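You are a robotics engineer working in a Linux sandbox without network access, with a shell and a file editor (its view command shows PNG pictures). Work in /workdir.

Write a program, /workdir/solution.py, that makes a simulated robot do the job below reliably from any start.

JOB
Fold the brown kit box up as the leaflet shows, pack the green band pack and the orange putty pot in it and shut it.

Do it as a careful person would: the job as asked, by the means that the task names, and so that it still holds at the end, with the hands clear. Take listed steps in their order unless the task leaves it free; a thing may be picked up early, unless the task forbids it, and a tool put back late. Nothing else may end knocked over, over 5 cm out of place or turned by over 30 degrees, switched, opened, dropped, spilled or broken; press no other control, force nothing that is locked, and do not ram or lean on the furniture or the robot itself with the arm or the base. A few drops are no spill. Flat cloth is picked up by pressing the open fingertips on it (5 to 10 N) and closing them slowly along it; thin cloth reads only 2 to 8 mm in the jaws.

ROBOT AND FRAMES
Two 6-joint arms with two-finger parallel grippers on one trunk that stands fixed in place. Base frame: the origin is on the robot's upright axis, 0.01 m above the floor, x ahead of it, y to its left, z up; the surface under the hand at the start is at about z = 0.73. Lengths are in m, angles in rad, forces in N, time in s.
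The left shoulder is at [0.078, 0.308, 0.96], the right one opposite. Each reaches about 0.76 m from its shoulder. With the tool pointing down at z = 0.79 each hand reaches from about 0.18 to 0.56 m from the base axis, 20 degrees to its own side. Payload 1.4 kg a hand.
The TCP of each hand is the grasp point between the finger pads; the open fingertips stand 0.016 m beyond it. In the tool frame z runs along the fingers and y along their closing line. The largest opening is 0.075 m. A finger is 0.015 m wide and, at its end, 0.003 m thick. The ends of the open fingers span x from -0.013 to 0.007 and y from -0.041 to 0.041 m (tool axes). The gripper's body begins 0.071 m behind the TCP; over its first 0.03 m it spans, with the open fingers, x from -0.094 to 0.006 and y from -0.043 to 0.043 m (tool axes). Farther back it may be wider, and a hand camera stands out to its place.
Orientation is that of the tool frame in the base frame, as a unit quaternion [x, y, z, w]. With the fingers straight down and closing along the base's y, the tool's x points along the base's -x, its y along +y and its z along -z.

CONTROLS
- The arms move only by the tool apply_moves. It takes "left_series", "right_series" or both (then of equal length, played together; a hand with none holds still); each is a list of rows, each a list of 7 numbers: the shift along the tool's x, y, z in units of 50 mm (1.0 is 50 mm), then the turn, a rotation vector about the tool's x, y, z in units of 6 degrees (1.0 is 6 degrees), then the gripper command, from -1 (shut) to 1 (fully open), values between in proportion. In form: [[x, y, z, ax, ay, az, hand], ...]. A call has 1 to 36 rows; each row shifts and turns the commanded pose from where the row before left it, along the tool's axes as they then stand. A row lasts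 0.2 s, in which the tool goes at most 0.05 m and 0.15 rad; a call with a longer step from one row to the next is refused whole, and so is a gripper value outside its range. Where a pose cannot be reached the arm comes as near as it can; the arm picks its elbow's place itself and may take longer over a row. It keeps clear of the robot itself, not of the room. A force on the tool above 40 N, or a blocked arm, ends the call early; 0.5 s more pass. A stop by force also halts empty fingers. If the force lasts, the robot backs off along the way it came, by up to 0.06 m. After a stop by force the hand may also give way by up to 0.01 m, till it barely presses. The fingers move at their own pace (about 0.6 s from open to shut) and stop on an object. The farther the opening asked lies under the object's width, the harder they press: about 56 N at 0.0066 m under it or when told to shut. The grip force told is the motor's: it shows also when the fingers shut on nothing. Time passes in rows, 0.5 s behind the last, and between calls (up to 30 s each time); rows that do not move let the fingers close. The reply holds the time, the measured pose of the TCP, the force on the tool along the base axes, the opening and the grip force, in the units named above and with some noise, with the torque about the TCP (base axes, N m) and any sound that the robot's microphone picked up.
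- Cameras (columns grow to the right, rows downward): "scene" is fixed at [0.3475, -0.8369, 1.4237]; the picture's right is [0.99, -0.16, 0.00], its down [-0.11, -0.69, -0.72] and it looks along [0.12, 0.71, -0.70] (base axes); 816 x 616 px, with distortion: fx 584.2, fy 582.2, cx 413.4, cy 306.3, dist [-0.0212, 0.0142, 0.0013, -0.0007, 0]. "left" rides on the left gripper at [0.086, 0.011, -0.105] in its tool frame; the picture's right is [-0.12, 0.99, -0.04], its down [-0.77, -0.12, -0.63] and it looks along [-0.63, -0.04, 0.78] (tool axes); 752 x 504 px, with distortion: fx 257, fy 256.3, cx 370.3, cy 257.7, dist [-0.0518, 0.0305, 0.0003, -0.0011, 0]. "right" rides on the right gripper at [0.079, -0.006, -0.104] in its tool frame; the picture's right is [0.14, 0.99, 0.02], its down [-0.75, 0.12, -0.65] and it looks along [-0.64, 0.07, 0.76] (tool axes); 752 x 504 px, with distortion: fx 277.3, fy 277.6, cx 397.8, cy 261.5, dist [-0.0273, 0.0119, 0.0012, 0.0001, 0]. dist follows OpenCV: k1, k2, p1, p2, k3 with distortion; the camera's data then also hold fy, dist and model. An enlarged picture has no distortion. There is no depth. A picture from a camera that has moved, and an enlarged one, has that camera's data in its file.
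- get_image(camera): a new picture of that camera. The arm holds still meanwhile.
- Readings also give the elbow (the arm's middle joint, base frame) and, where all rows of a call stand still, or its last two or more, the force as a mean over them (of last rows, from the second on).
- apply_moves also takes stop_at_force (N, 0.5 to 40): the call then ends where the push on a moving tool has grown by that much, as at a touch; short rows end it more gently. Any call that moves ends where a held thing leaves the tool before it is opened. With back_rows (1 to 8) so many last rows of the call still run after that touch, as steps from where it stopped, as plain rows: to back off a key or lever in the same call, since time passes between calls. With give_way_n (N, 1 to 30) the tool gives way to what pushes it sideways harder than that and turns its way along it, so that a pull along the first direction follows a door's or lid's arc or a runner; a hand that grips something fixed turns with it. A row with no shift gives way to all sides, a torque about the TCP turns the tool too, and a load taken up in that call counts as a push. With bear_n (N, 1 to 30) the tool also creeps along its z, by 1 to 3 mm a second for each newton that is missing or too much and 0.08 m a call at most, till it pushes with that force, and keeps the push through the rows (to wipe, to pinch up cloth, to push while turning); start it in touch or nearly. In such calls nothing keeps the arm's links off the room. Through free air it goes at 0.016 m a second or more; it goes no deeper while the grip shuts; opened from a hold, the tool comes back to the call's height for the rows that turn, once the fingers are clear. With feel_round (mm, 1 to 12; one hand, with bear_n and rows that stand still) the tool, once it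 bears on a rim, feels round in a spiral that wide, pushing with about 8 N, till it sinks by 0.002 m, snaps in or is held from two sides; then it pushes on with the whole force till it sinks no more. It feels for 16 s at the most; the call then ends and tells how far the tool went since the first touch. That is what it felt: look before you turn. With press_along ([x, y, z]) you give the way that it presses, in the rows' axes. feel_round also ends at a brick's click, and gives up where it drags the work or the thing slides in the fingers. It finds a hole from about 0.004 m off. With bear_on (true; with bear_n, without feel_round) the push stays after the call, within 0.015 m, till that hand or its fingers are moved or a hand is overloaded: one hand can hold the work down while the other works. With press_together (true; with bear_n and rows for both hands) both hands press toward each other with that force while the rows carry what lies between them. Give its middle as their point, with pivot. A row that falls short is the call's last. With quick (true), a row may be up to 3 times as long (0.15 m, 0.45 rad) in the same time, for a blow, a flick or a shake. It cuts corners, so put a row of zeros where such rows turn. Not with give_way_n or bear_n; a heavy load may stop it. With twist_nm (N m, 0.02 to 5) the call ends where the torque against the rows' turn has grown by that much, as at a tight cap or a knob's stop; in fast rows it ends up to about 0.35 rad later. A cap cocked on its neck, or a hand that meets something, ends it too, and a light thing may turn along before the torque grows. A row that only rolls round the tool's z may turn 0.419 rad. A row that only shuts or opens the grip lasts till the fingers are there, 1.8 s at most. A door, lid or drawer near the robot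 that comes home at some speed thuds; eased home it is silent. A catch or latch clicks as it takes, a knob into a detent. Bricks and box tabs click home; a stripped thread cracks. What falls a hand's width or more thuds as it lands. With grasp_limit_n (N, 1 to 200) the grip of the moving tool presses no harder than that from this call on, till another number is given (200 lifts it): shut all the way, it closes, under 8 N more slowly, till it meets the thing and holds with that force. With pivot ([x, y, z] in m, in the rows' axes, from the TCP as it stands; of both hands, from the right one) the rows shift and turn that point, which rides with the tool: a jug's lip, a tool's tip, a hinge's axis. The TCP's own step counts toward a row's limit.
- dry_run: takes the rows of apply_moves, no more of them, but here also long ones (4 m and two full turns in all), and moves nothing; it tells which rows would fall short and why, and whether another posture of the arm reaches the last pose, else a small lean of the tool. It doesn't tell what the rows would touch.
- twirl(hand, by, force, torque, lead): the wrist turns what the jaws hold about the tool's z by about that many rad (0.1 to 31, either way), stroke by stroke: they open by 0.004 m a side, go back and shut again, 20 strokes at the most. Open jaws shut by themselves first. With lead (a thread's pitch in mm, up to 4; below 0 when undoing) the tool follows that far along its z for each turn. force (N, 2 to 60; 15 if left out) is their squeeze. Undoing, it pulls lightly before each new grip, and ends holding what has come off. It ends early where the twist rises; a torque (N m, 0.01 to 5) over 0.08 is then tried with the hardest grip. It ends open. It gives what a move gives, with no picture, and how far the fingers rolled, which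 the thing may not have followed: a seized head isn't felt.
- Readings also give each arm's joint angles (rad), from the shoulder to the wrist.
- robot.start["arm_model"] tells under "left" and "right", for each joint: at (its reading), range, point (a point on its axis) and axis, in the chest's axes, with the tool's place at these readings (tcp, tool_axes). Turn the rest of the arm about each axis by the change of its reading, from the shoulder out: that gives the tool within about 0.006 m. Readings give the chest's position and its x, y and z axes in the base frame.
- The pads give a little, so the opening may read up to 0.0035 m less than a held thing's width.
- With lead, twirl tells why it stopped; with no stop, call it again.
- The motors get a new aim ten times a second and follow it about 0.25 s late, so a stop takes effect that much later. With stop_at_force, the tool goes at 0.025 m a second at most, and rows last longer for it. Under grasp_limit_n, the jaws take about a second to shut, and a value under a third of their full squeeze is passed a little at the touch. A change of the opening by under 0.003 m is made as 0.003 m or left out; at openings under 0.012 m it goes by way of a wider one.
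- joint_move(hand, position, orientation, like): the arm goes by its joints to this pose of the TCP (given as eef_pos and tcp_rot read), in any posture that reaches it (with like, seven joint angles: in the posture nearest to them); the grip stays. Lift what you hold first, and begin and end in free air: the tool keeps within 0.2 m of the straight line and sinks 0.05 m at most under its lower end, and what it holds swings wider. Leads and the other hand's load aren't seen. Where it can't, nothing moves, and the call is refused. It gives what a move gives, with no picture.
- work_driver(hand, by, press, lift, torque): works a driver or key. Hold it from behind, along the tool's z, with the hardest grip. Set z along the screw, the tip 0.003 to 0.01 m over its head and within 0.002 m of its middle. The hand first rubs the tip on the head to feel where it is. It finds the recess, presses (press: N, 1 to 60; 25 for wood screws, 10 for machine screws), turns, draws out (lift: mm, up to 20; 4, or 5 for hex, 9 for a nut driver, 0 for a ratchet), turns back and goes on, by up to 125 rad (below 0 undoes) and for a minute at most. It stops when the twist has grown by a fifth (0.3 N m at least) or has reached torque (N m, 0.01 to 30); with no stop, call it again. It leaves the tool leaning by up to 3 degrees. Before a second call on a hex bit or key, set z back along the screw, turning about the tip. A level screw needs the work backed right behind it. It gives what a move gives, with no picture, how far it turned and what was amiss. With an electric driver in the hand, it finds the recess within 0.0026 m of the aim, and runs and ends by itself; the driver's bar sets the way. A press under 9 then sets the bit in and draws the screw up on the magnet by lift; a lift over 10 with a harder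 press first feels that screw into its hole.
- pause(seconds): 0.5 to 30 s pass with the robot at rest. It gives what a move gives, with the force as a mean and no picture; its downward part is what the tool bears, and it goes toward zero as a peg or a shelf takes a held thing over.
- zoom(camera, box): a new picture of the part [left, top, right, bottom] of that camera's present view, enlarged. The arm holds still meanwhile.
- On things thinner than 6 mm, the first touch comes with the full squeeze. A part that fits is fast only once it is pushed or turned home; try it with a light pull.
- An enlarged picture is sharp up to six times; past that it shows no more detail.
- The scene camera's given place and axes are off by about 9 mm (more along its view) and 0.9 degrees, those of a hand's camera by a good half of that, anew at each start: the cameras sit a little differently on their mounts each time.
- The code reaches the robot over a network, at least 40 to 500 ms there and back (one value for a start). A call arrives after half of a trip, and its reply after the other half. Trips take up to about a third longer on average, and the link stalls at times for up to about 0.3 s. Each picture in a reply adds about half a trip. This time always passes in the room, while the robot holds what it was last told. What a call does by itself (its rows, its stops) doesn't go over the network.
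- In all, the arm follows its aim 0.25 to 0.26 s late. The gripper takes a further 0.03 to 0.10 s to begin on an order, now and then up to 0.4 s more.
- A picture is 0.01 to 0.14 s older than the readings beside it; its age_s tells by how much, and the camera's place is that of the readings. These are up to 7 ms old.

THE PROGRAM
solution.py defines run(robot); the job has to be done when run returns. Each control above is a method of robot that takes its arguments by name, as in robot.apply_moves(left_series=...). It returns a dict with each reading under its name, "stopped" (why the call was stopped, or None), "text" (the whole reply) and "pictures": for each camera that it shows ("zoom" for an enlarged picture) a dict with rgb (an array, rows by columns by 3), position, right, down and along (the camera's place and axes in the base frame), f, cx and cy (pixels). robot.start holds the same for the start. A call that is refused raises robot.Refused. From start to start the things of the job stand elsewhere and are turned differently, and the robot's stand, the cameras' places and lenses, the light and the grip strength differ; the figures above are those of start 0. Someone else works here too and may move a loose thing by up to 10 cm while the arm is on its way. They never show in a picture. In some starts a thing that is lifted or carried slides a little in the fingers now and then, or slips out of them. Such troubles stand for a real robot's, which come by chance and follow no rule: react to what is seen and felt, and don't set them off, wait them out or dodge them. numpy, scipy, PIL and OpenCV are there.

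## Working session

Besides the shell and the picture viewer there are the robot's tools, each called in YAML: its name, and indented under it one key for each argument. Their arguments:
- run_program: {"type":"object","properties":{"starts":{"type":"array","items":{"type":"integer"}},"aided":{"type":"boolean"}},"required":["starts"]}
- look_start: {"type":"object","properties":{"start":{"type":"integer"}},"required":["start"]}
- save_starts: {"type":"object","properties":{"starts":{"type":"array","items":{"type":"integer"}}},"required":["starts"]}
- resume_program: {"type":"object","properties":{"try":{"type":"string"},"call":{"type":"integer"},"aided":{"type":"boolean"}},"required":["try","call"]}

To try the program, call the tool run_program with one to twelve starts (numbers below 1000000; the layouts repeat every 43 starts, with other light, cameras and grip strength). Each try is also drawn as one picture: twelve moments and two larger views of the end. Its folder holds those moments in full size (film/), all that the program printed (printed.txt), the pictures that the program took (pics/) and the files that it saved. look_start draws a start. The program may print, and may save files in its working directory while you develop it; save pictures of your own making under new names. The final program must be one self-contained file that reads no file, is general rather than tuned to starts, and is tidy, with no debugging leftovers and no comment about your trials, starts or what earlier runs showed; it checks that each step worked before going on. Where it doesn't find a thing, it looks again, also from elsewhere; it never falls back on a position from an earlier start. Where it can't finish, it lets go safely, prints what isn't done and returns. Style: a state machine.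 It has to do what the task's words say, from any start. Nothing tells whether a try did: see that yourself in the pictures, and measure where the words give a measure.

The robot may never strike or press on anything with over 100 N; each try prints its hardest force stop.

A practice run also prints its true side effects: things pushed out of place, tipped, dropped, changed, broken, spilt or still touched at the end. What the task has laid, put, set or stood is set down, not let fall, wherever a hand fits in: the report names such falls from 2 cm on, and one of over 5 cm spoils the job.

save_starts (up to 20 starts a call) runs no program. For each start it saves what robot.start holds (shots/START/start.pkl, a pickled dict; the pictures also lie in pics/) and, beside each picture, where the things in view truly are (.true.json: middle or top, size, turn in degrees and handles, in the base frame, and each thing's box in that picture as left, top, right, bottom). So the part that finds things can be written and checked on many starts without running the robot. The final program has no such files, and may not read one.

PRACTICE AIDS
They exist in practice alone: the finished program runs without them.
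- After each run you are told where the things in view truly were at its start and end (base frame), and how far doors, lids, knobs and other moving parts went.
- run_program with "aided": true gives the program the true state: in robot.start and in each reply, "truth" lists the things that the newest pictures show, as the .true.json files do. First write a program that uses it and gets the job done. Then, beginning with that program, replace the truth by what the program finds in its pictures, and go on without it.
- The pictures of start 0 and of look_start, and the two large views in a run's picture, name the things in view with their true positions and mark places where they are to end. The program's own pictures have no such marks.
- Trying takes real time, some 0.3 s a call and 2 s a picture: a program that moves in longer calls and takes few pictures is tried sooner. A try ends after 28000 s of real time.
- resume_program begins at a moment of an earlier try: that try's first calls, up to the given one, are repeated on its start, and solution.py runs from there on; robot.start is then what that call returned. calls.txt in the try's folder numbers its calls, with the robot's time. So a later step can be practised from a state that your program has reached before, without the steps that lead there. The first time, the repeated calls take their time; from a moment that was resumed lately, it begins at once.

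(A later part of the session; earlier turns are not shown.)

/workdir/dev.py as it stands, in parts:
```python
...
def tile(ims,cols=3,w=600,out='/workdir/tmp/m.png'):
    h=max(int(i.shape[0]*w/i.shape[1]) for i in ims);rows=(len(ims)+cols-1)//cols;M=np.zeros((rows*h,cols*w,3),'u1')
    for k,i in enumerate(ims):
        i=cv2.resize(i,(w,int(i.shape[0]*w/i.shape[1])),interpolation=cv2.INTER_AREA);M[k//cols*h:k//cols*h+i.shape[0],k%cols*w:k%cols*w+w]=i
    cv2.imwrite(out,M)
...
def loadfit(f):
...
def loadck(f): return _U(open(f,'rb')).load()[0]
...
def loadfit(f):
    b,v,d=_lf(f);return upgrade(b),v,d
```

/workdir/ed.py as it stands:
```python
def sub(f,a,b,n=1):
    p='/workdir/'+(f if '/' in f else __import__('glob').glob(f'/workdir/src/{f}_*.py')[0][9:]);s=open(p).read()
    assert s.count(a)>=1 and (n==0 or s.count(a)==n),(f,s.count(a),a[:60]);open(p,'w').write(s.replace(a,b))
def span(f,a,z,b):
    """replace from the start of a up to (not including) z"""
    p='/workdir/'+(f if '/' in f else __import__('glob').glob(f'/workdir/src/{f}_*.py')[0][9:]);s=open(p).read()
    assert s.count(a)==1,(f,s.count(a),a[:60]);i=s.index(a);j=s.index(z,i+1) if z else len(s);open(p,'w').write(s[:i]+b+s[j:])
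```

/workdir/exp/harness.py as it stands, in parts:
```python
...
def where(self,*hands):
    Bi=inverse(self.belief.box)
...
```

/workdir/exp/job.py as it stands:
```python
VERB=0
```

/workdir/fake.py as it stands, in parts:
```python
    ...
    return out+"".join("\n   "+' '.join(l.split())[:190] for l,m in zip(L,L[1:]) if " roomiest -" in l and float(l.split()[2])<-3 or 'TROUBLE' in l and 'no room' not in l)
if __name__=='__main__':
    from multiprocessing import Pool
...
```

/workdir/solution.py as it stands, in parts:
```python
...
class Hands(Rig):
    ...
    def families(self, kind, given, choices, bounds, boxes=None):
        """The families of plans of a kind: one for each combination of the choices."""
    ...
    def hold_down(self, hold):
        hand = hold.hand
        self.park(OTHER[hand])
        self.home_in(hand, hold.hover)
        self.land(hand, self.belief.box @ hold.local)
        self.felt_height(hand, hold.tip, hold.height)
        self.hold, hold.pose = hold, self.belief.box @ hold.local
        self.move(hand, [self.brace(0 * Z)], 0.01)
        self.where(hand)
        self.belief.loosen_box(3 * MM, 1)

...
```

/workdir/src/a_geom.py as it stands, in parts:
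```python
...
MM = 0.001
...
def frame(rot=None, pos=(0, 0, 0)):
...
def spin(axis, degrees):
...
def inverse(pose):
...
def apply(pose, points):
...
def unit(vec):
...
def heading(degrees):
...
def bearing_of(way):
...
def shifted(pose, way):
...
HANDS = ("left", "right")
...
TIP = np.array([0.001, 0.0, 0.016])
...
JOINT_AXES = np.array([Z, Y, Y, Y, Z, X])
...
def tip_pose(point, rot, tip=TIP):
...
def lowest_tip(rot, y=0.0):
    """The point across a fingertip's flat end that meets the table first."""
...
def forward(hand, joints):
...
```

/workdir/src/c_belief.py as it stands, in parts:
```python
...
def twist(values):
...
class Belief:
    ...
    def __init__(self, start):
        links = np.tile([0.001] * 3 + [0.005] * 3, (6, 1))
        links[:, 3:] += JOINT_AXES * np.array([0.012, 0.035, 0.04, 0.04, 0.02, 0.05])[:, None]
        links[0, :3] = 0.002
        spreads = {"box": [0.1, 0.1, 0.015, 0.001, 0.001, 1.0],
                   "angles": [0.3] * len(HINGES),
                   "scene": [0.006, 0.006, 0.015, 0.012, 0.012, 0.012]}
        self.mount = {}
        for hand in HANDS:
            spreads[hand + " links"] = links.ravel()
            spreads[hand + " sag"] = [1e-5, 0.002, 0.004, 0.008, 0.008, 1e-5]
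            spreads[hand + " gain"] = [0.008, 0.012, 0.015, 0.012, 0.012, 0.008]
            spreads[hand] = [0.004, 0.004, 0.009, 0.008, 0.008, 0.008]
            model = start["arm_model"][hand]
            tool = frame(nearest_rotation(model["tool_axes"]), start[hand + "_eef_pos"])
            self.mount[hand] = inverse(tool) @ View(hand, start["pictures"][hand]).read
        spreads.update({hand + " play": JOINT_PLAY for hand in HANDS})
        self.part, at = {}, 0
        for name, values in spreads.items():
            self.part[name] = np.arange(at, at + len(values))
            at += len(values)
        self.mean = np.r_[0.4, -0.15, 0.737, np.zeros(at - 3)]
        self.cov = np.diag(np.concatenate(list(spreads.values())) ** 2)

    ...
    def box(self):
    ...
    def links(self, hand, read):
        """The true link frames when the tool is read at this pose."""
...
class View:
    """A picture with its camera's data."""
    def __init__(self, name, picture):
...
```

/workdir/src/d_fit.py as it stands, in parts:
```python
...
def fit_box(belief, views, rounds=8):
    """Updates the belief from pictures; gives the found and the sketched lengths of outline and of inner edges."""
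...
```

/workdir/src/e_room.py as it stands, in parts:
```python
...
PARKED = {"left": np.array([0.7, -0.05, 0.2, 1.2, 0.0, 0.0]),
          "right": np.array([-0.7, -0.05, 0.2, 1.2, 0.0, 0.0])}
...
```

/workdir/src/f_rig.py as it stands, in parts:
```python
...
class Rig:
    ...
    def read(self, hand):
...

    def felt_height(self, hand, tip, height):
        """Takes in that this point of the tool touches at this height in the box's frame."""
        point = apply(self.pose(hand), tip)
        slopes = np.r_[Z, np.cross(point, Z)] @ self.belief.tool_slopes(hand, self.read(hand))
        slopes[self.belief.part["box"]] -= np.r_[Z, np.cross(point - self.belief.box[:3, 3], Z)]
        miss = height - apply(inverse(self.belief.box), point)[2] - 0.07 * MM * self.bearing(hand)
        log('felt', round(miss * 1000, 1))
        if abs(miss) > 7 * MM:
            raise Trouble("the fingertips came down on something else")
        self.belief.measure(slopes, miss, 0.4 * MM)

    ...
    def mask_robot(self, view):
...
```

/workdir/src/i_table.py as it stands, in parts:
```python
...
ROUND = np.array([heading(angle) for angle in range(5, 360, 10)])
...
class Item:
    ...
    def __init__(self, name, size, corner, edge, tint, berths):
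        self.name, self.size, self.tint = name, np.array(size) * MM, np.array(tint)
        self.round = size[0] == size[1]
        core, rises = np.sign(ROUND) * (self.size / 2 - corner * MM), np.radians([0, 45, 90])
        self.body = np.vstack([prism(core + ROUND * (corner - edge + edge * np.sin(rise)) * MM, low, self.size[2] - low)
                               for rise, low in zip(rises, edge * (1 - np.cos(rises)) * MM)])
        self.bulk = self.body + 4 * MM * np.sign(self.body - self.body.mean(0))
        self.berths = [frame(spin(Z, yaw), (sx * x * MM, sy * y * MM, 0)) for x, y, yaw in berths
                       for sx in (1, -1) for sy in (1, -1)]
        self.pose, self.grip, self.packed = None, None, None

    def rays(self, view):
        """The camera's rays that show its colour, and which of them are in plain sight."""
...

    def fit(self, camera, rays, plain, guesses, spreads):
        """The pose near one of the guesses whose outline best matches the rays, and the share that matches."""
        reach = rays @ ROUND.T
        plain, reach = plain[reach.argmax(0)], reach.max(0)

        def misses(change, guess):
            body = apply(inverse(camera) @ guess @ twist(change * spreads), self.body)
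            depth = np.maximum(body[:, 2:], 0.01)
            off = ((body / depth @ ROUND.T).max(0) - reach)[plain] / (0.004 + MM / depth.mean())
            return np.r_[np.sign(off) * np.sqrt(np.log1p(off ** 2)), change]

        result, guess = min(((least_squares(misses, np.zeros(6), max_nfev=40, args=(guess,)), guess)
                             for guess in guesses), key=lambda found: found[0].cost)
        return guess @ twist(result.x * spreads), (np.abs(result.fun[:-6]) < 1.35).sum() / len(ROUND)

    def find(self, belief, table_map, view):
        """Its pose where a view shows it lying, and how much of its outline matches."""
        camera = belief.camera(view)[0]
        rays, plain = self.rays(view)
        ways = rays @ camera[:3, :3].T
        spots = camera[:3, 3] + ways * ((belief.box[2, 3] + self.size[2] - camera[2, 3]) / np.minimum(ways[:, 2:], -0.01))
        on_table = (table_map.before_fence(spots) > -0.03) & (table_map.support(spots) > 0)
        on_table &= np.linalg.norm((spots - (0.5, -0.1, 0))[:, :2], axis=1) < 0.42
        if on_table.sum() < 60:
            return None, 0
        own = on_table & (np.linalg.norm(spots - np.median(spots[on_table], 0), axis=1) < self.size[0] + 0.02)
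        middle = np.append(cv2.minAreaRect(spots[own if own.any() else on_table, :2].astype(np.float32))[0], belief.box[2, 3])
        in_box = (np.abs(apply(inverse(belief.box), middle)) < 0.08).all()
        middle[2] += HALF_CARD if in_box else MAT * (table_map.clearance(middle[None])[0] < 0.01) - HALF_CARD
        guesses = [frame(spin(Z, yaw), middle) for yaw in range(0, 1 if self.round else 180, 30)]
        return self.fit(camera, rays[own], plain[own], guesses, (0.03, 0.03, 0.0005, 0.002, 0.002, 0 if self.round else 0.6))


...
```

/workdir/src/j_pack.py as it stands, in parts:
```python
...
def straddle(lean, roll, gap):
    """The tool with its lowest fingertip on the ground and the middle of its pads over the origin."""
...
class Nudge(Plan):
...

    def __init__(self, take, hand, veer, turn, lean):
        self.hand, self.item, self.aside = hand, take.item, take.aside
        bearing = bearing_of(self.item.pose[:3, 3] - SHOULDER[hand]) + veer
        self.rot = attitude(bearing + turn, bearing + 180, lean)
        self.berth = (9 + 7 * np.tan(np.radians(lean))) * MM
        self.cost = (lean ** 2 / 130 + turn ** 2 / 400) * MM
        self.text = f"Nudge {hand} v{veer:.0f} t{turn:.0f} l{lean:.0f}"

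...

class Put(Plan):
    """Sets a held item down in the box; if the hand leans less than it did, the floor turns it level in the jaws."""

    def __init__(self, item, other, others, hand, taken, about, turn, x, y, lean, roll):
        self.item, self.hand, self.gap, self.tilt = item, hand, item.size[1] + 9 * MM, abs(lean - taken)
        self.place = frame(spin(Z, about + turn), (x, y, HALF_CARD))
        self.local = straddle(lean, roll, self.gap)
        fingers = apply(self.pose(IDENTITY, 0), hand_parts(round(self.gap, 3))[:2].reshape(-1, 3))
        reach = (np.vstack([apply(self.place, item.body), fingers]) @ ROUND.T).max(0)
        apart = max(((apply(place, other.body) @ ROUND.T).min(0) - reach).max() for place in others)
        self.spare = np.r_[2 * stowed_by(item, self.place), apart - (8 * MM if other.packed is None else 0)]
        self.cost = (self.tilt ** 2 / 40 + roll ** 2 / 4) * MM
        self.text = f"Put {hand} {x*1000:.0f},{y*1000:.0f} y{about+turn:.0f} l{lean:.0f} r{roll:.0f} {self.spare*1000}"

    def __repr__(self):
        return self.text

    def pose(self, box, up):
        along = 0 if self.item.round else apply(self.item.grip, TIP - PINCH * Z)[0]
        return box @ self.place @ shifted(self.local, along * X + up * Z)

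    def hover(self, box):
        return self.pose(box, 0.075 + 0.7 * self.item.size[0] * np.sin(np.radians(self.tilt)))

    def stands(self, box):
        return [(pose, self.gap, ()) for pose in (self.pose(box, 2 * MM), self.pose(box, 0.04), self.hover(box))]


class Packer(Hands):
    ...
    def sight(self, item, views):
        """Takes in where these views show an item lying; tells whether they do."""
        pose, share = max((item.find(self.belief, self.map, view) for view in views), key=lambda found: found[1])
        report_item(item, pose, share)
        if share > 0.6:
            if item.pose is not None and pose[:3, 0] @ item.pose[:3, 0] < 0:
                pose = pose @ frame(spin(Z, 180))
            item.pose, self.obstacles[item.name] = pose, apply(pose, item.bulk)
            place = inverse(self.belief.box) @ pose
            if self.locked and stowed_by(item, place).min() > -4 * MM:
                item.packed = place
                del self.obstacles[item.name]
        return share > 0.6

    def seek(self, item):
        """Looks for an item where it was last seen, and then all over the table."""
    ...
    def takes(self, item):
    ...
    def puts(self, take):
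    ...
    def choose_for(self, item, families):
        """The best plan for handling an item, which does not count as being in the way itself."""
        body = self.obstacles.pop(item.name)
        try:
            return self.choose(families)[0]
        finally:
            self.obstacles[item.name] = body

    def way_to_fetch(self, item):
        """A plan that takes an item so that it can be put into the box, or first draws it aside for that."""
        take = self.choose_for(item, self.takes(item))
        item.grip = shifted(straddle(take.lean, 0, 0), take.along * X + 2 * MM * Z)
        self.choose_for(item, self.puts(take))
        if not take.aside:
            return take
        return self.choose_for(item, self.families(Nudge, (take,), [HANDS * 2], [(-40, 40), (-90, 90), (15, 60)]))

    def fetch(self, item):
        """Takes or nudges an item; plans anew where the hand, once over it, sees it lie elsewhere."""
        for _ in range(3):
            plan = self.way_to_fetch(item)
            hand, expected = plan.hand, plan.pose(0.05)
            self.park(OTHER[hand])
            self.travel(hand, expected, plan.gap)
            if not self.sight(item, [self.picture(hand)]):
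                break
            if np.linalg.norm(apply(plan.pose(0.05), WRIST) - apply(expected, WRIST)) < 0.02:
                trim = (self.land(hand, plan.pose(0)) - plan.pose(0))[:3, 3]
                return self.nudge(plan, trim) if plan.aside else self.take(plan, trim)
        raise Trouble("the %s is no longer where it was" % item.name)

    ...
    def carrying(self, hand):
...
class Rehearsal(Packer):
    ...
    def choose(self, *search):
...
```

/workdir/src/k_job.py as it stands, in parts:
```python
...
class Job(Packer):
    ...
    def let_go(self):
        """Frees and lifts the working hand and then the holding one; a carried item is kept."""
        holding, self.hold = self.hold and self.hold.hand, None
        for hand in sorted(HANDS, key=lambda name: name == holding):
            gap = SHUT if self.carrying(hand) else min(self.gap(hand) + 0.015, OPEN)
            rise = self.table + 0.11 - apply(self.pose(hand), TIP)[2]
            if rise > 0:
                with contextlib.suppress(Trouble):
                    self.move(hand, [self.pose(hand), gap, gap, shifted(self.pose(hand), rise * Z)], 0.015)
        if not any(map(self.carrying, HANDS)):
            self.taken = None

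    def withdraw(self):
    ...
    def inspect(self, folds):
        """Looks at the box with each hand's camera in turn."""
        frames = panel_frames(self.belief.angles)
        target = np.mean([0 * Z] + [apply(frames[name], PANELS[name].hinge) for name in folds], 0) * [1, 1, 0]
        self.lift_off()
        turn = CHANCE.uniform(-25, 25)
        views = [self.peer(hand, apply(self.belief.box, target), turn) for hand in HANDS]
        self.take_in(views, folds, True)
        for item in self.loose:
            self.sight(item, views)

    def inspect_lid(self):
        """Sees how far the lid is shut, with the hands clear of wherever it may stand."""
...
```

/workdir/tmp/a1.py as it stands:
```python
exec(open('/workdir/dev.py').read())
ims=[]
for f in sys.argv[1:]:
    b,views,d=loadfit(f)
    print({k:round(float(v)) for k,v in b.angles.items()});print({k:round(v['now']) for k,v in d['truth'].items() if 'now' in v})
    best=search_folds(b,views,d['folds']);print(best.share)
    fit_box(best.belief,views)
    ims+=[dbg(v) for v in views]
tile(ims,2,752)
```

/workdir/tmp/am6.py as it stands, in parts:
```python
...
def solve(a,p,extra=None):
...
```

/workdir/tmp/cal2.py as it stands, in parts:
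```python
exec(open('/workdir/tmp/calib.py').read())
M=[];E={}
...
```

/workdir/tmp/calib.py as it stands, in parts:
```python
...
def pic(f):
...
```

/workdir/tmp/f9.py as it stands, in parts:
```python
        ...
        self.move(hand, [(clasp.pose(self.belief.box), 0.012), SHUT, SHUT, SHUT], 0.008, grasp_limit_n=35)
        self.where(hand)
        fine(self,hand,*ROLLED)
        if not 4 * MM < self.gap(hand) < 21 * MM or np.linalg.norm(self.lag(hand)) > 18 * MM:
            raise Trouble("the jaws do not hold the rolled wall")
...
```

```bash
cd /workdir && cat > tmp/am7.py <<'EOF'
exec(open('/workdir/tmp/am6.py').read().split('a=[a for')[0])
def prior(sh,base,perp,xt,off,sag,gain,cam):
    L=np.tile([sh]*3+[perp]*3,(6,1));L[:4,3]=xt;L[:,3:]+=JOINT_AXES*np.array(off)[:,None];L[0,:3]=base
    return np.r_[L.ravel(),sag,gain,cam]
P={'old':p0,'new':prior(.002,.006,.005,.012,(.004,.012,.02,.06,.02,.05),(1e-5,.001,.004,.01,.012,1e-5),(.012,.005,.005,.006,.006,.004),(.004,.004,.007,.008,.008,.009)),
'mid':prior(.002,.006,.005,.012,(.008,.025,.03,.06,.02,.05),(1e-5,.002,.004,.01,.012,1e-5),(.012,.008,.01,.008,.008,.006),(.004,.004,.007,.008,.008,.009))}
for k,p in P.items():
    E=[];o=''
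    for a in A:
        e=[]
        for i in range(4,len(a[3])):
            x=solve(a[:2]+(a[2][:i],a[3][:i])+a[4:],p)[0];e.append(np.linalg.norm((a[3][i]-a[2][i]@x)[:3])*1000)
        if a[:2]==(10,'right'): o=np.percentile(e,[50,90,100])
        else: E+=e
    print(k,np.percentile(E,[50,90,99]).round(2).tolist(),o)
EOF
python3 tmp/am7.py
```

```text
old [2.44, 4.65, 9.38] [ 5.7 10.2 24.9]
new [2.34, 4.44, 8.53] [ 5.   9.6 21.9]
mid [2.33, 4.44, 8.68] [ 4.8  9.7 20.4]
```

```bash
cd /workdir && rm -f tmp/m.png && python3 tmp/a1.py runs/089_start1/fit726.pkl >/dev/null
```

```text
(no output)
```

View /workdir/tmp/m.png

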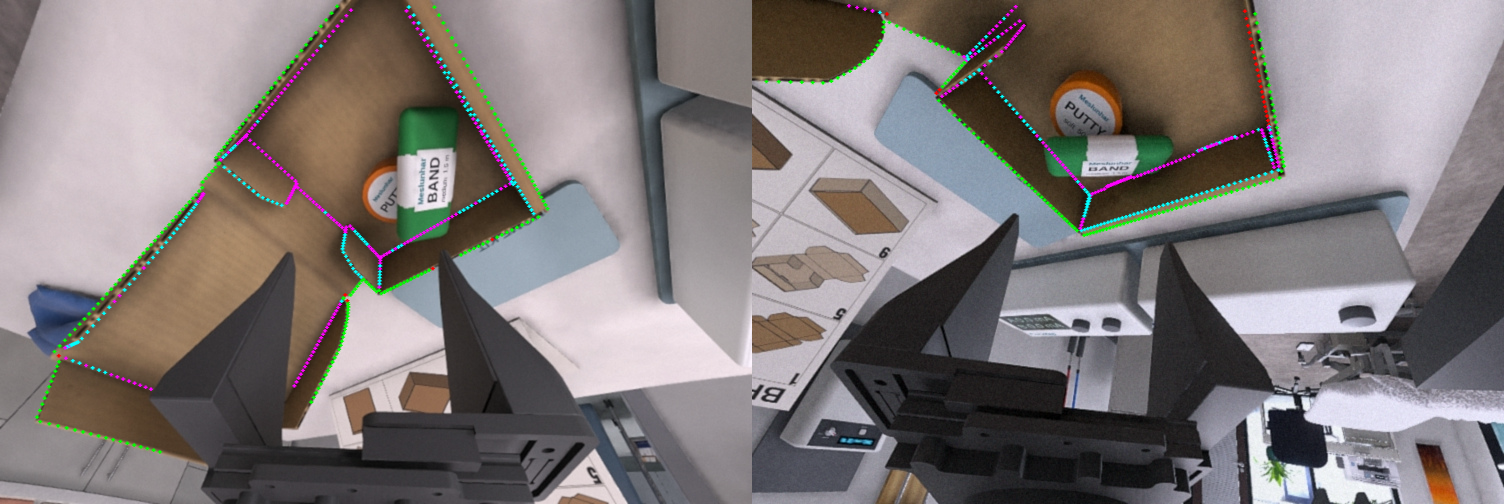

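```bash
cd /workdir && cat > tmp/f14.py <<'EOF'
from ed import *
sub('c','''        links = np.tile([0.001] * 3 + [0.005] * 3, (6, 1))
        links[:, 3:] += JOINT_AXES * np.array([0.012, 0.035, 0.04, 0.04, 0.02, 0.05])[:, None]
        links[0, :3] = 0.002
''','''        links = np.tile([0.002] * 3 + [0.005] * 3, (6, 1))
        links[0, :3], links[:4, 3] = 0.006, 0.012
        links[:, 3:] += JOINT_AXES * np.array([0.008, 0.025, 0.03, 0.06, 0.02, 0.05])[:, None]
''')
sub('c','[1e-5, 0.002, 0.004, 0.008, 0.008, 1e-5]','[1e-5, 0.002, 0.004, 0.01, 0.012, 1e-5]')
sub('c','[0.008, 0.012, 0.015, 0.012, 0.012, 0.008]','[0.012, 0.008, 0.01, 0.008, 0.008, 0.006]')
sub('c','[0.004, 0.004, 0.009, 0.008, 0.008, 0.008]','[0.004, 0.004, 0.007, 0.008, 0.008, 0.009]')
sub('f','def felt_height(self, hand, tip, height):','def felt_height(self, hand, tip, height, tolerance=7 * MM):')
sub('f','if abs(miss) > 7 * MM:','if abs(miss) > tolerance:')
sub('h','self.felt_height(hand, hold.tip, hold.height)','self.felt_height(hand, hold.tip, hold.height, 11 * MM)')
sub('i','''        self.pose, self.grip, self.packed = None, None, None
''','''        self.pose, self.grip, self.packed, self.fallen = None, None, None, False

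    @property
    def propped(self):
        return abs(self.pose[2, 2]) < 0.98
''')
span('i','    def fit(self, camera','    def find(self','''    def fit(self, camera, rays, plain, guesses, spreads):
        """The pose near a guess, and as low as it, whose outline best matches the rays, and the share that matches."""
        reach = rays @ ROUND.T
        plain, reach = plain[reach.argmax(0)], reach.max(0)

        def misses(change, guess):
            body = apply(guess @ twist(change * spreads), self.body)
            raised = body[:, 2].min() - apply(guess, self.body)[:, 2].min()
            body = apply(inverse(camera), body)
            depth = np.maximum(body[:, 2:], 0.01)
            off = ((body / depth @ ROUND.T).max(0) - reach)[plain] / (0.004 + MM / depth.mean())
            return np.r_[change, raised / (4 * MM), np.sign(off) * np.sqrt(np.log1p(off ** 2))]

        result, guess = min(((least_squares(misses, np.zeros(6), max_nfev=40, args=(guess,)), guess)
                             for guess in guesses), key=lambda found: found[0].cost)
        share = (np.abs(result.fun[7:]) < 1.35).sum() / (0.6 * plain.sum() + 0.4 * len(ROUND))
        return guess @ twist(result.x * spreads), share

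    def tipped(self, pose, bearing, tilt):
        """A level pose tipped towards a bearing, with its lowest point at the same height."""
        tipped = frame(spin(heading(bearing + 90), tilt) @ pose[:3, :3], pose[:3, 3])
        return shifted(tipped, (pose[2, 3] - apply(tipped, self.body)[:, 2].min()) * Z)

''')
sub('i','''        return self.fit(camera, rays[own], plain[own], guesses, (0.03, 0.03, 0.0005, 0.002, 0.002, 0 if self.round else 0.6))
''','''        fit = functools.partial(self.fit, camera, rays[own], plain[own])
        level, share = fit(guesses, (0.03, 0.03, 0.002, 0.002, 0.002, 0 if self.round else 0.6))
        if self.fallen:
            lying = frame(level[:3, :3], (*level[:2, 3], middle[2]))
            guesses = [self.tipped(lying, bearing, tilt) for bearing in range(0, 360, 60) for tilt in (25, 70)]
            pose, better = fit(guesses, (0.03, 0.03, 0.03, 0.3, 0.3, 0.3))
            if better > share + 0.15 and pose[2, 2] < 0.98:
                return pose, better
        return level, share
''')
sub('j','''    def __init__(self, take, hand, veer, turn, lean):
        self.hand, self.item, self.aside = hand, take.item, take.aside
''','''    def __init__(self, item, aside, hand, veer, turn, lean):
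        self.hand, self.item, self.aside = hand, item, aside
''')
sub('j','''class Put(Plan):''','''class Flatten(Nudge):
    """Shut fingertips bear on an item that lies propped up, and draw it off its prop."""

    def pose(self, up, aside=0):
        item = self.item
        body, normal = apply(item.pose, item.body), item.pose[:3, 2] * np.sign(item.pose[2, 2])
        middle = body.mean(0)
        top = min(item.size[2] / 2 / normal[2], body[:, 2].max() - middle[2])
        sunk = min(middle[2] + top - body[:, 2].min() - item.size[2], aside / 3)
        return tip_pose(middle + (top + up - sunk) * Z + aside * unit(normal * [1, 1, 0]), self.rot, lowest_tip(self.rot))

    def path(self):
        return [self.pose(up * MM, aside) for up, aside in ((-3, 0), (-3, self.aside), (50, self.aside))]


class Put(Plan):''')
sub('j','if self.locked and stowed_by','if self.locked and not item.fallen and stowed_by')
sub('j','''        body = self.obstacles.pop(item.name)
        try:
            return self.choose(families)[0]
        finally:
            self.obstacles[item.name] = body
''','''        obstacles = self.obstacles
        self.obstacles = {name: piece for name, piece in obstacles.items() if name != item.name}
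        self.obstacles.update({other.name: apply(self.belief.box @ other.packed, other.body)
                               for other in self.items if other.packed is not None})
        try:
            return self.choose(families)[0]
        finally:
            self.obstacles = obstacles
''')
span('j','        take = self.choose_for(item, self.takes(item))','    def fetch','''        def nudging(kind, aside):
            return self.choose_for(item, self.families(kind, (item, aside), [HANDS * 2], [(-40, 40), (-90, 90), (15, 60)]))

        if item.propped:
            return nudging(Flatten, 0.045)
        take = self.choose_for(item, self.takes(item))
        item.grip = shifted(straddle(take.lean, 0, 0), take.along * X + 2 * MM * Z)
        self.choose_for(item, self.puts(take))
        return nudging(Nudge, take.aside) if take.aside else take

''')
sub('k','''        if not any(map(self.carrying, HANDS)):
            self.taken = None
''','''        if self.taken and not self.carrying(self.taken.hand):
            self.taken.item.fallen, self.taken = True, None
''')
sub('j','''        self.where(hand)
        self.taken = None
''','''        self.where(hand)
        self.taken.item.fallen, self.taken = not self.carrying(hand), None
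''')
sub('k','''        for item in self.loose:
            self.seek(item)
''','''        for item in self.loose:
            item.fallen &= self.tries["pack"] < 6
            self.seek(item)
''')
EOF
PYTHONPATH=. python3 tmp/f14.py; sed -n '/^def upgrade/,$p' exp/harness.py; cat > tmp/it1.py <<'EOF'
exec(open('/workdir/tmp/calib.py').read())
def report_item(*a): pass
def log_team(t): print('   team',t and (round(t[0].room*1000,1),t[0].plans))
def fix(g):
    for i in g.items: i.fallen=False
    return g
def hand_view(g,f):
    n=f.split('_')[-1][:-4];v=View(n,pic(f));reads={h:forward(h,PARKED[h]) for h in HANDS};reads[n]=v.read@inverse(g.belief.mount[n])
    g.read=lambda h:reads[h];g.mask_robot(v);del g.read;return v
def show(t,r): print(t,round(r[1],2),(r[0][:3,3]*1000).round(),round(bearing_of(r[0][:3,0])),'tilt',round(np.degrees(np.arccos(min(1,r[0][2,2])))))
if __name__=='__main__':
  for ck,f in (('089_start8/ck718','089_start8/pics/941_right'),('089_start10/ck927','089_start10/pics/1195_right')):
    g=fix(loadck(f'runs/{ck}.pkl'));v=hand_view(g,f'runs/{f}.png');show(ck,g.items[0].find(g.belief,g.map,v));g.items[0].fallen=True;show(ck,g.items[0].find(g.belief,g.map,v))
  g=fix(loadck('runs/089_start1/ck713.pkl'));b,V,d=loadfit('runs/089_start1/fit726.pkl');fit_box(b,V);g.belief=b;it=g.items[0];it.fallen=True;g.taken=None
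  for v in V: t=time.time();r=it.find(b,g.map,v);show(v.name,r);print(apply(r[0],(0,0,.009))*1000,time.time()-t)
  g.sight(it,V);g.rehearsed=[];p=g.way_to_fetch(it);print([apply(inverse(b.box)@q,TIP)*1000 for q in p.path()],apply(g.items[1].packed,(0,0,0))*1000)
  it.pose=b.box@frame(spin(Z,130),(0,.025,.0015));g.obstacles[it.name]=apply(it.pose,it.bulk);g.way_to_fetch(it)
EOF
python3 tmp/it1.py
```

```text
def upgrade(b):
    if 'left play' not in b.part:
        n=len(b.mean);b.mean=np.r_[b.mean,np.zeros(12)];c=np.zeros((n+12,)*2);c[:n,:n]=b.cov;c[n:,n:]=np.eye(12)*1e-8;b.cov=c
        b.part['left play']=n+np.arange(6);b.part['right play']=n+6+np.arange(6)
    return b
_restore=restore
def restore(*a):
    g=_restore(*a);upgrade(g.belief);return g
089_start8/ck718 0.67 [516. -13. 753.] 84 tilt 0
089_start8/ck718 0.67 [516. -13. 753.] 84 tilt 0
089_start10/ck927 1.0 [690. -18. 768.] 90 tilt 0
089_start10/ck927 1.0 [690. -18. 768.] 90 tilt 0
left 1.0 [410. -20. 774.] 145 tilt 32
[409.91 -15.33 781.53] 0.32915425300598145
right 1.0 [409. -19. 775.] 145 tilt 31
[409.76 -13.88 783.15] 0.2919938564300537
   team (np.float64(-4.3), [Nudge right v16 t-53 l28])
[array([30.81, 24.34, 40.55]), array([35.76, 69.06, 25.52]), array([35.69, 69.1 , 78.52])] [35.6  -1.94  1.51]
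   team (np.float64(5.4), [Take right green e180 s0 t-3 l-3 r5 a0 g69])
   team (np.float64(4.1), [Put right -36,-10 y90 l5 r1 [37.23 10.89  7.43]])
```

```bash
cd /workdir && sed -i 's/nudging(Flatten, 0.045)/nudging(Flatten, 0.035)/' src/j_pack.py; W=200 ./B 089:6 706 772; echo; W=200 ./B 089:7 819 845; echo;  W=200 ./B 089:7 270 325; sed -n '/def pokes/,/def grips/p' src/h_skills.py
```

```text
#706 item green 0.94 [295 -91 747] 87 [302 -88 754] 87.0 0 CK
#706 roomiest 16.1 1 Grip right far at-0 f-1 p-1 g0
#716 Poke right lid at0 f-1 p5 s-0.1 g75
#716 Poke left lid at-0 f-1 p0 s0.0 g0
#724 TROUBLE the right hand's way is barred
#734 fit slr 0.84 -5 -1 1 1 back=37/38 lid=20/17
#734 Poke right lid at0 f-1 p14 s-0.3 g75
#734 Poke left lid at-0 f-1 p3 s-0.0 g0
#747 fit l 0.76 -7 -2 2 0 flap=73/69
#749 A back=90 lid=62 flap=74
#751 A back=86 lid=68 flap=115
#753 A back=90 lid=73 flap=118
#755 A back=90 lid=80 flap=109
#757 A back=87 lid=87 flap=91
#759 A back=88 lid=94 flap=86 CK762
#772 fit slr 0.87 -5 -1 2 0 back=89/88 lid=89/94 flap=73/86 nw=99/93 fbe=94/90 CK


#819 item green 1.0 [305 -20 735] 102 [309 -23 744] 101.0 0 CK
#819 roomiest 15.4 1 Grip right far at0 f-1 p-1 g0
#821 fit r 0.80 -4 1 1 0 nw=-77/96
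#827 Poke right lid at-0 f-1 p6 s0.1 g75
#827 Poke left lid at0 f-1 p2 s0.0 g0
#836 TROUBLE the right hand's way is barred

#276 fit l 0.75 -6 2 -4 1 tilt1 
#291 fit lr 0.89 -4 1 -1 1 ffe=79/78 CK
#291 roomiest 14.1 1 Grip right far at0 f-1 p1 g0
#300 fit rs 0.69 -6 5 -1 1 far=76/84
#300 roomiest -6.9 81 Tuck left near at0 f1 p25 t30 l-2 g45
#300 TROUBLE the hands have no room for the next step
#309 item green 0.5 [512 31 741] 102
#309 item orang 1.0 [537 -67 741] 0
#309 roomiest 14.6 1 Grip right far at-0 f-1 p1 g0
#316 Tuck left near at0 f1 p25 t30 l-2 g40
    def pokes(self, keys, hand, gap=SHUT):
        return self.families(Poke, (keys, gap, hand), [(-1, -1)], [PITCH, (-0.03, 0.03), (-0.7, 0.7)])

    def follow(self, poke, first, last, step=0.015):
        self.move(poke.hand, [poke.command(self.belief.box, *stage) for stage in poke.leg(first, last)], step)

    def raise_back(self):
        """Swings the lid up from under its edge, slides down behind it and pushes the back wall upright."""
        belief = self.belief
        now = *_, flap = [belief.angles[name] for name in COVER]
        _, y, z = apply(panel_frame("lid", belief.angles), PANELS["flap"].hinge) / MM
        lean = np.interp(sum(now), (65, 95), (-46, -32))
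        keys = [("floor", y - 32, -max(z - 18, 12), now, lean + 7, 0), ("lid", 140, 17, now, lean, 1.5),
                ("lid", 134, 10, (4, 30, flap), lean - 2, 1), ("lid", 131, 0, (14, 34, flap), -50, 0.6),
                ("lid", 131, 0, (19, 37, flap), -62, 0.4), ("lid", 30, 0, (22, 46, flap), -62, 0.5),
                ("lid", 8, 0, (55, 32, flap), -58, 1), ("back", 44, 0, (72, 28, flap), -50, 1.5),
                ("back", 44, -4, (91, 28, flap), -35, 3), ("back", 50, 0, (55, 25, flap), -55, 0),
                ("floor", -200, -65, (45, 22, flap), -45, 0)]
        poke, clamp = self.choose(self.pokes(keys, "right"), self.families(
            Clamp, ({"back": 91, "lid": 29}, "left"), [SIGNS], [PITCH, (-0.05, 0.05), (0, 30)]))
        self.lift_off()
        self.park("right")
        self.home_in("left", clamp.hover)
        clamp.pose = shifted(belief.box @ clamp.local, self.settle("left", clamp.hover(belief.box)[0]))
        self.move("left", [clamp.pose, SHUT, SHUT], 0.012, grasp_limit_n=8)
        self.hold = clamp
        self.home_in("right", poke.hover)
        self.lower(poke)
        self.expected = {"back": 42, "lid": 22}
        self.follow(poke, 0, 5)
        fine(self,'right',*COVER)
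        self.follow(poke, 5, 8)
        self.call("pause", seconds=4)
        fine(self,'right',*COVER)
        self.follow(poke, 8, 10)
        self.lift_off()
        belief.loosen_box(8 * MM, 3)
        self.look("left", "right")

    def shut_lid(self):
        """One hand brings the lid over, with a finger behind the box; the other stops the box and bends the flap in."""
        belief = self.belief
        now = *_, flap = [belief.angles[name] for name in COVER]
        over, bent, entered, caught = (90, 65, flap), (90, 65, 115), (90, 77, 107), (90, 85, 99)
        lean = np.clip(sum(now[:2]) - 118, -62, -36)
        back_keys = [("lid", 70, 25, now, lean, 0), ("lid", 70, 0, now, lean, 0.3),
                     ("lid", 60, 0, (86, max(now[1], 44), flap), -36, 1), ("lid", 56, 0, (90, 61, flap), -35, 1),
                     ("lid", 70, 0, over, -33, 0.8), ("lid", 70, 0, entered, -28, 2.5), ("lid", 70, 0, caught, -24, 4),
                     ("lid", 70, 0, (90, 91, 90), -20, 6), ("lid", 70, 60, (90, 90, 90), -20, 0)]
        front_keys = [("floor", 100, -44, now, 33, 0), ("floor", 86, -44, over, 35, 0), ("floor", 118, -65, over, 30, 0),
                      ("flap", 28, 15, over, 25, 0), ("flap", 28, 0, over, 25, 0.5), ("flap", 28, 0, bent, 30, 2.5),
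                      ("flap", 23, 0, entered, 30, 2.5), ("flap", 6, 0, caught, 30, 1.5), ("flap", 0, 25, caught, 25, 0)]
        back, = self.choose(self.pokes(back_keys, "right", OPEN))
        front, = self.choose(self.pokes(front_keys, "left"))
        self.park("right")
        self.home_in("left", front.hover)
        self.lower(front)
        self.follow(front, 0, 1)
        self.home_in("right", back.hover)
        aside = [front.clear(belief.box, 2, 0, up) for up in (0, 0.085)]
        try:
            self.follow(back, 0, 4)
            self.where(*HANDS)
            self.move("left", aside, 0.015)
            self.enter_flap(back, front, self.poise_lid(back, front))
            self.follow(back, 6, 7, 0.008)
            fine(self,'left',*COVER)
            self.follow(back, 7, 8, 0.01)
        finally:
            belief.loosen_box(8 * MM, 3)
            for name, angle in zip(COVER, (60, 45, flap)):
                belief.expect(name, angle, 5)
            self.move("left", aside[1:], 0.015)
            self.move("right", [back.clear(belief.box, number, 0, 0.02) for number in (3, 2, 0)], 0.015)

    def poise_lid(self, back, front):
        """Holds the lid at the height at which its flap clears the front wall; gives the shift that this takes."""
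        belief, over, trim = self.belief, back.angles(4), 0 * Z
        for _ in range(4):
            for name, angle in over.items():
                belief.expect(name, angle, 2 if name == "back" else 5)
            belief.loosen_box(6 * MM, 2)
            self.home_in("left", lambda box: front.clear(box, 3, 0, 0.035))
            short = sum(over[name] - belief.angles[name] for name in COVER[:2])
            if abs(short) < 2.5:
                return trim
            trim = np.clip(trim - np.radians(short) * 0.06 * Z, -0.02, 0.02)
            self.move("right", [shifted(back.command(belief.box, 4, 0.8)[0], trim)], 0.01)
        raise Trouble("the lid does not come to the right height")

    def enter_flap(self, back, front, trim):
        box = self.belief.box

        def backing(number, push):
            pose, _ = back.command(box, *back.leg(number, number)[0])
            return pressing("right", shifted(pose, trim), 0.7 * push * box[:3, 1])

        for key in range(3, 8):
            self.move_together([{"left": front.command(box, number, force), "right": backing(np.clip(number - 1, 4, 6), force)}
                                for number, force in front.leg(key, key + 1)], 0.008)
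            self.where(*HANDS)
            fine(self,'left',*COVER)

    def grips(self, walls, stand):
```

```bash
cd /workdir && sed -n '/^class Poke/,/^class /p' src/g_strokes.py; awk -F'[# ]' '$2>=706 && $2<=724' runs/089_start6/log.txt | cut -c1-200;  awk -F'[# ]' '$2>=700 && $2<=846' runs/089_start7/log.txt | grep -E "fit|stand|TROU|CK " | cut -c1-150; grep -n "def log_team" -A14 exp/job.py
```

```text
class Poke(Stroke):
    """The tips of shut fingers follow the outside of back wall, lid and flap; the keys' numbers stand for angles.

    A key is a panel, the tips' distances in mm from its hinge and off its outer face, the three
    angles, the hand's lean to the front and its force.
    """

    touching = COVER + FRONT

    def __init__(self, keys, gap, hand, flip, pitch, along, sway):
        super().__init__([(number, key[-1]) for number, key in enumerate(keys)], "lid", hand, flip, pitch, along)
        self.keys, self.gap, self.sway = keys, gap, sway
        self.cost += abs(along) * 0.3 + sway ** 2 * 10 * MM
        self.text += f' s{sway:.1f}'

    def tip(self, gap):
        return TIP - self.flip * gap / 2 * Y

    def between(self, number, column):
        first = min(int(number), len(self.keys) - 2)
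        a, b = (np.array(column(key), float) for key in self.keys[first:first + 2])
        return a + (b - a) * (number - first)

    def angles(self, number):
        return dict(zip(COVER, self.between(number, lambda key: key[3])))

    def station(self, number):
        def spot(key):
            pose = panel_frame(key[0], self.angles(number))
            point = apply(pose, PANELS[key[0]].spot(key[1] * MM, 0, -key[2] * MM - HALF_CARD - FINGER))
            return point + self.along * X, pose[:3, 2]

        point, way = self.between(number, spot)
        lean = self.between(number, lambda key: key[4])
        return point, self.attitude(lean) @ spin(Y, self.sway * (abs(lean) - 30)), self.gap, way

    def hover(self, box, up=0.035):
        return self.clear(box, 0, 0, up)

    def leg(self, first, last):
        """The stages from one key to another."""
        return [(number, self.between(number, lambda key: key[5])) for number in np.arange(first, last + 0.1, 0.25)]


class Tuck(Stroke):
#706 item green 0.94 [295. -91. 747.] 87 [302. -88. 754.] 87.0 0
#706 CK shut t1390
#706 stand [ 385. -123.    3.] 6.8 0
#706 roomiest 16.1 1 Grip right far at-0 f-1 p-1 g0
#711 fit r 0.81 [328. -80.] 16 d [-6. -2.  2.] 0  
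#712 t1418.1 right tip [90.5  0.9 25.6] lag [-1.   0.8 -0.4] F [5.9 3.2 2.3] gap 2.3 28.9 tilt [0.  0.7]
#713 t1421.0 left tip [ 95.1 549.9 246.2] lag [-0.2  0.1  5.8] F [0.7 1.5 0.7] gap 54.7 0.1 tilt [-11.9  -5.1]
#713 t1421.0 right tip [132.9 -76.3  28.7] lag [0.3 0.9 0.6] F [-6.7 -1.6  0.3] gap 2.3 28.5 tilt [-0.1  0.8]
#716 fit rs 0.83 [ 385. -126.] 4 d [-6. -5.  1.] 1  
#716 planned Poke right lid at0 f-1 p5 s-0.1 g75
#716 planned Poke left lid at-0 f-1 p0 s0.0 g0
#720 fit l 0.74 [ 385. -125.] 4 d [-6. -4.  1.] 1  
#723 lowered 5
#724 TROUBLE the right hand's way is barred
#705 fit r 0.85 [332.  30.] 1 d [-5.  1.  1.] 1  fw=93/93
#705 CK wings t1658
#705 CK back t1658
#705 stand [344. -34.   8.] 17.3 2
#712 fit r 0.61 [335.  28.] 1 d [-2. -1.  1.] 1  nbe=95/91
#717 fit rs 0.80 [342. -28.] 7 d [-2.  3.  1.] 1  
#721 fit l 0.90 [341. -28.] 7 d [-3.  3.  1.] 1  
#730 fit r 0.68 [342. -28.] 7 d [-2.  3.  1.] 1  flap=-51/65
#747 fit r 0.54 [342. -27.] 7 d [-2.  4.  1.] 1  lid=17/17 flap=-51/66
#747 CK back t1765
#747 stand [342. -27.   7.] 2.7 7
#751 fit l 0.71 [340. -29.] 7 d [-4.  2.  1.] 1  
#757 fit r 0.57 [339. -29.] 7 d [-4. -0.  1.] 1  lid=31/17 flap=-36/66 nw=-24~10/96 fw=82~10/93
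#769 fit lr 0.77 [336. -19.] 8 d [-6.  1.  1.] 0  back=42/42 lid=20/20 flap=-36/65 nw=-77/96
#769 CK back t1845
#769 CK pack t1845
#775 stand [336. -19.   8.] 13.6 0
#787 CK pack t1893
#789 fit r 0.71 [337. -19.] 8 d [-5.  1.  1.] 0  flap=-36/65
#798 stand [337. -19.   8.] 7.3 0
#812 CK pack t1960
#814 fit r 0.82 [337. -19.] 8 d [-5.  1.  1.] 0  nw=-77/96
#819 CK shut t1976
#819 stand [356. -82.   8.] -2.9 2
#819 stand [349. -87.   0.] -2.6 2
#819 stand [363. -85.  15.] -5.4 1
#819 stand [360. -84.  10.] -5.5 2
#819 stand [350. -79.   5.] 1.3 1
#821 fit r 0.80 [338. -19.] 8 d [-4.  1.  1.] 0  nw=-77/96
#827 fit rs 0.63 [347. -74.] 4 d [-3.  2.  1.] 1  
#832 fit l 0.78 [350. -73.] 4 d [0. 3. 1.] 1  
#836 TROUBLE the right hand's way is barred
#846 fit slr 0.82 [348. -72.] 4 d [-2.  4.  1.] 1  back=39/40 lid=19/19
#846 stand [348. -72.   4.] 6.0 5
```

```bash
cd /workdir && rm -f tmp/m.png && python3 tmp/a1.py runs/089_start7/fit{730,747,757}.pkl runs/089_start10/fit301.pkl | cut -c1-330; W=200 ./B 089:10 280 312
```

```text
{'front': 90, 'rim': 81, 'inner': 98, 'back': 0, 'lid': 0, 'flap': 0, 'near': 89, 'near front ear': 89, 'near back ear': 92, 'near wing': 95, 'far': 90, 'far front ear': 89, 'far back ear': 94, 'far wing': 94}
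{'flap': 65, 'inner': 100, 'front': 90, 'rim': 80, 'far front ear': 90, 'near': 89, 'lid': 0, 'far': 90, 'near wing': 96, 'far wing': 93, 'near back ear': 91, 'far back ear': 94}
0.6760463112834291
{'front': 90, 'rim': 81, 'inner': 98, 'back': 0, 'lid': 0, 'flap': -51, 'near': 89, 'near front ear': 89, 'near back ear': 92, 'near wing': 95, 'far': 90, 'far front ear': 89, 'far back ear': 95, 'far wing': 94}
{'inner': 100, 'front': 90, 'rim': 80, 'near front ear': 90, 'far front ear': 90, 'near': 89, 'flap': 66, 'far': 90, 'near back ear': 91, 'far back ear': 94, 'back': 0, 'lid': 17}
0.5441730408533337
{'front': 90, 'rim': 81, 'inner': 98, 'back': 0, 'lid': 17, 'flap': -51, 'near': 89, 'near front ear': 89, 'near back ear': 91, 'near wing': 96, 'far': 90, 'far front ear': 89, 'far back ear': 94, 'far wing': 94}
{'rim': 79, 'inner': 101, 'front': 90, 'flap': 66, 'far front ear': 90, 'near front ear': 90, 'far': 90, 'near': 89, 'lid': 17, 'near wing': 96, 'far wing': 93, 'far back ear': 94}
0.37073106030918607
{'front': 0, 'rim': 0, 'inner': 0, 'back': 0, 'lid': 0, 'flap': 0, 'near': 70, 'near front ear': 0, 'near back ear': 89, 'near wing': 0, 'far': 72, 'far front ear': -1, 'far back ear': 93, 'far wing': 0}
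{'near front ear': -1, 'rim': 0, 'front': 0, 'inner': 0, 'far front ear': -1, 'near': 72, 'far': 83, 'near back ear': 89, 'far back ear': 92, 'back': 0}
0.39444523921984187
#287 fit rs 0.75 -11 -0 4 0 far=72/83
#287 Tuck right far at0 f-1 p29 t-14 l-8 g40
#291 fit l 0.75 -12 -0 4 0 far=72/83
#301 fit r 0.42 -12 -4 4 0 far=72/83
#301 TROUBLE the box does not look as expected
#312 item green 0.81 [668 -6 758] 91
#312 item orang 1.0 [662 -123 758] 0
#312 Tuck left far at0 f-1 p-18 t-13 l-2 g55
```

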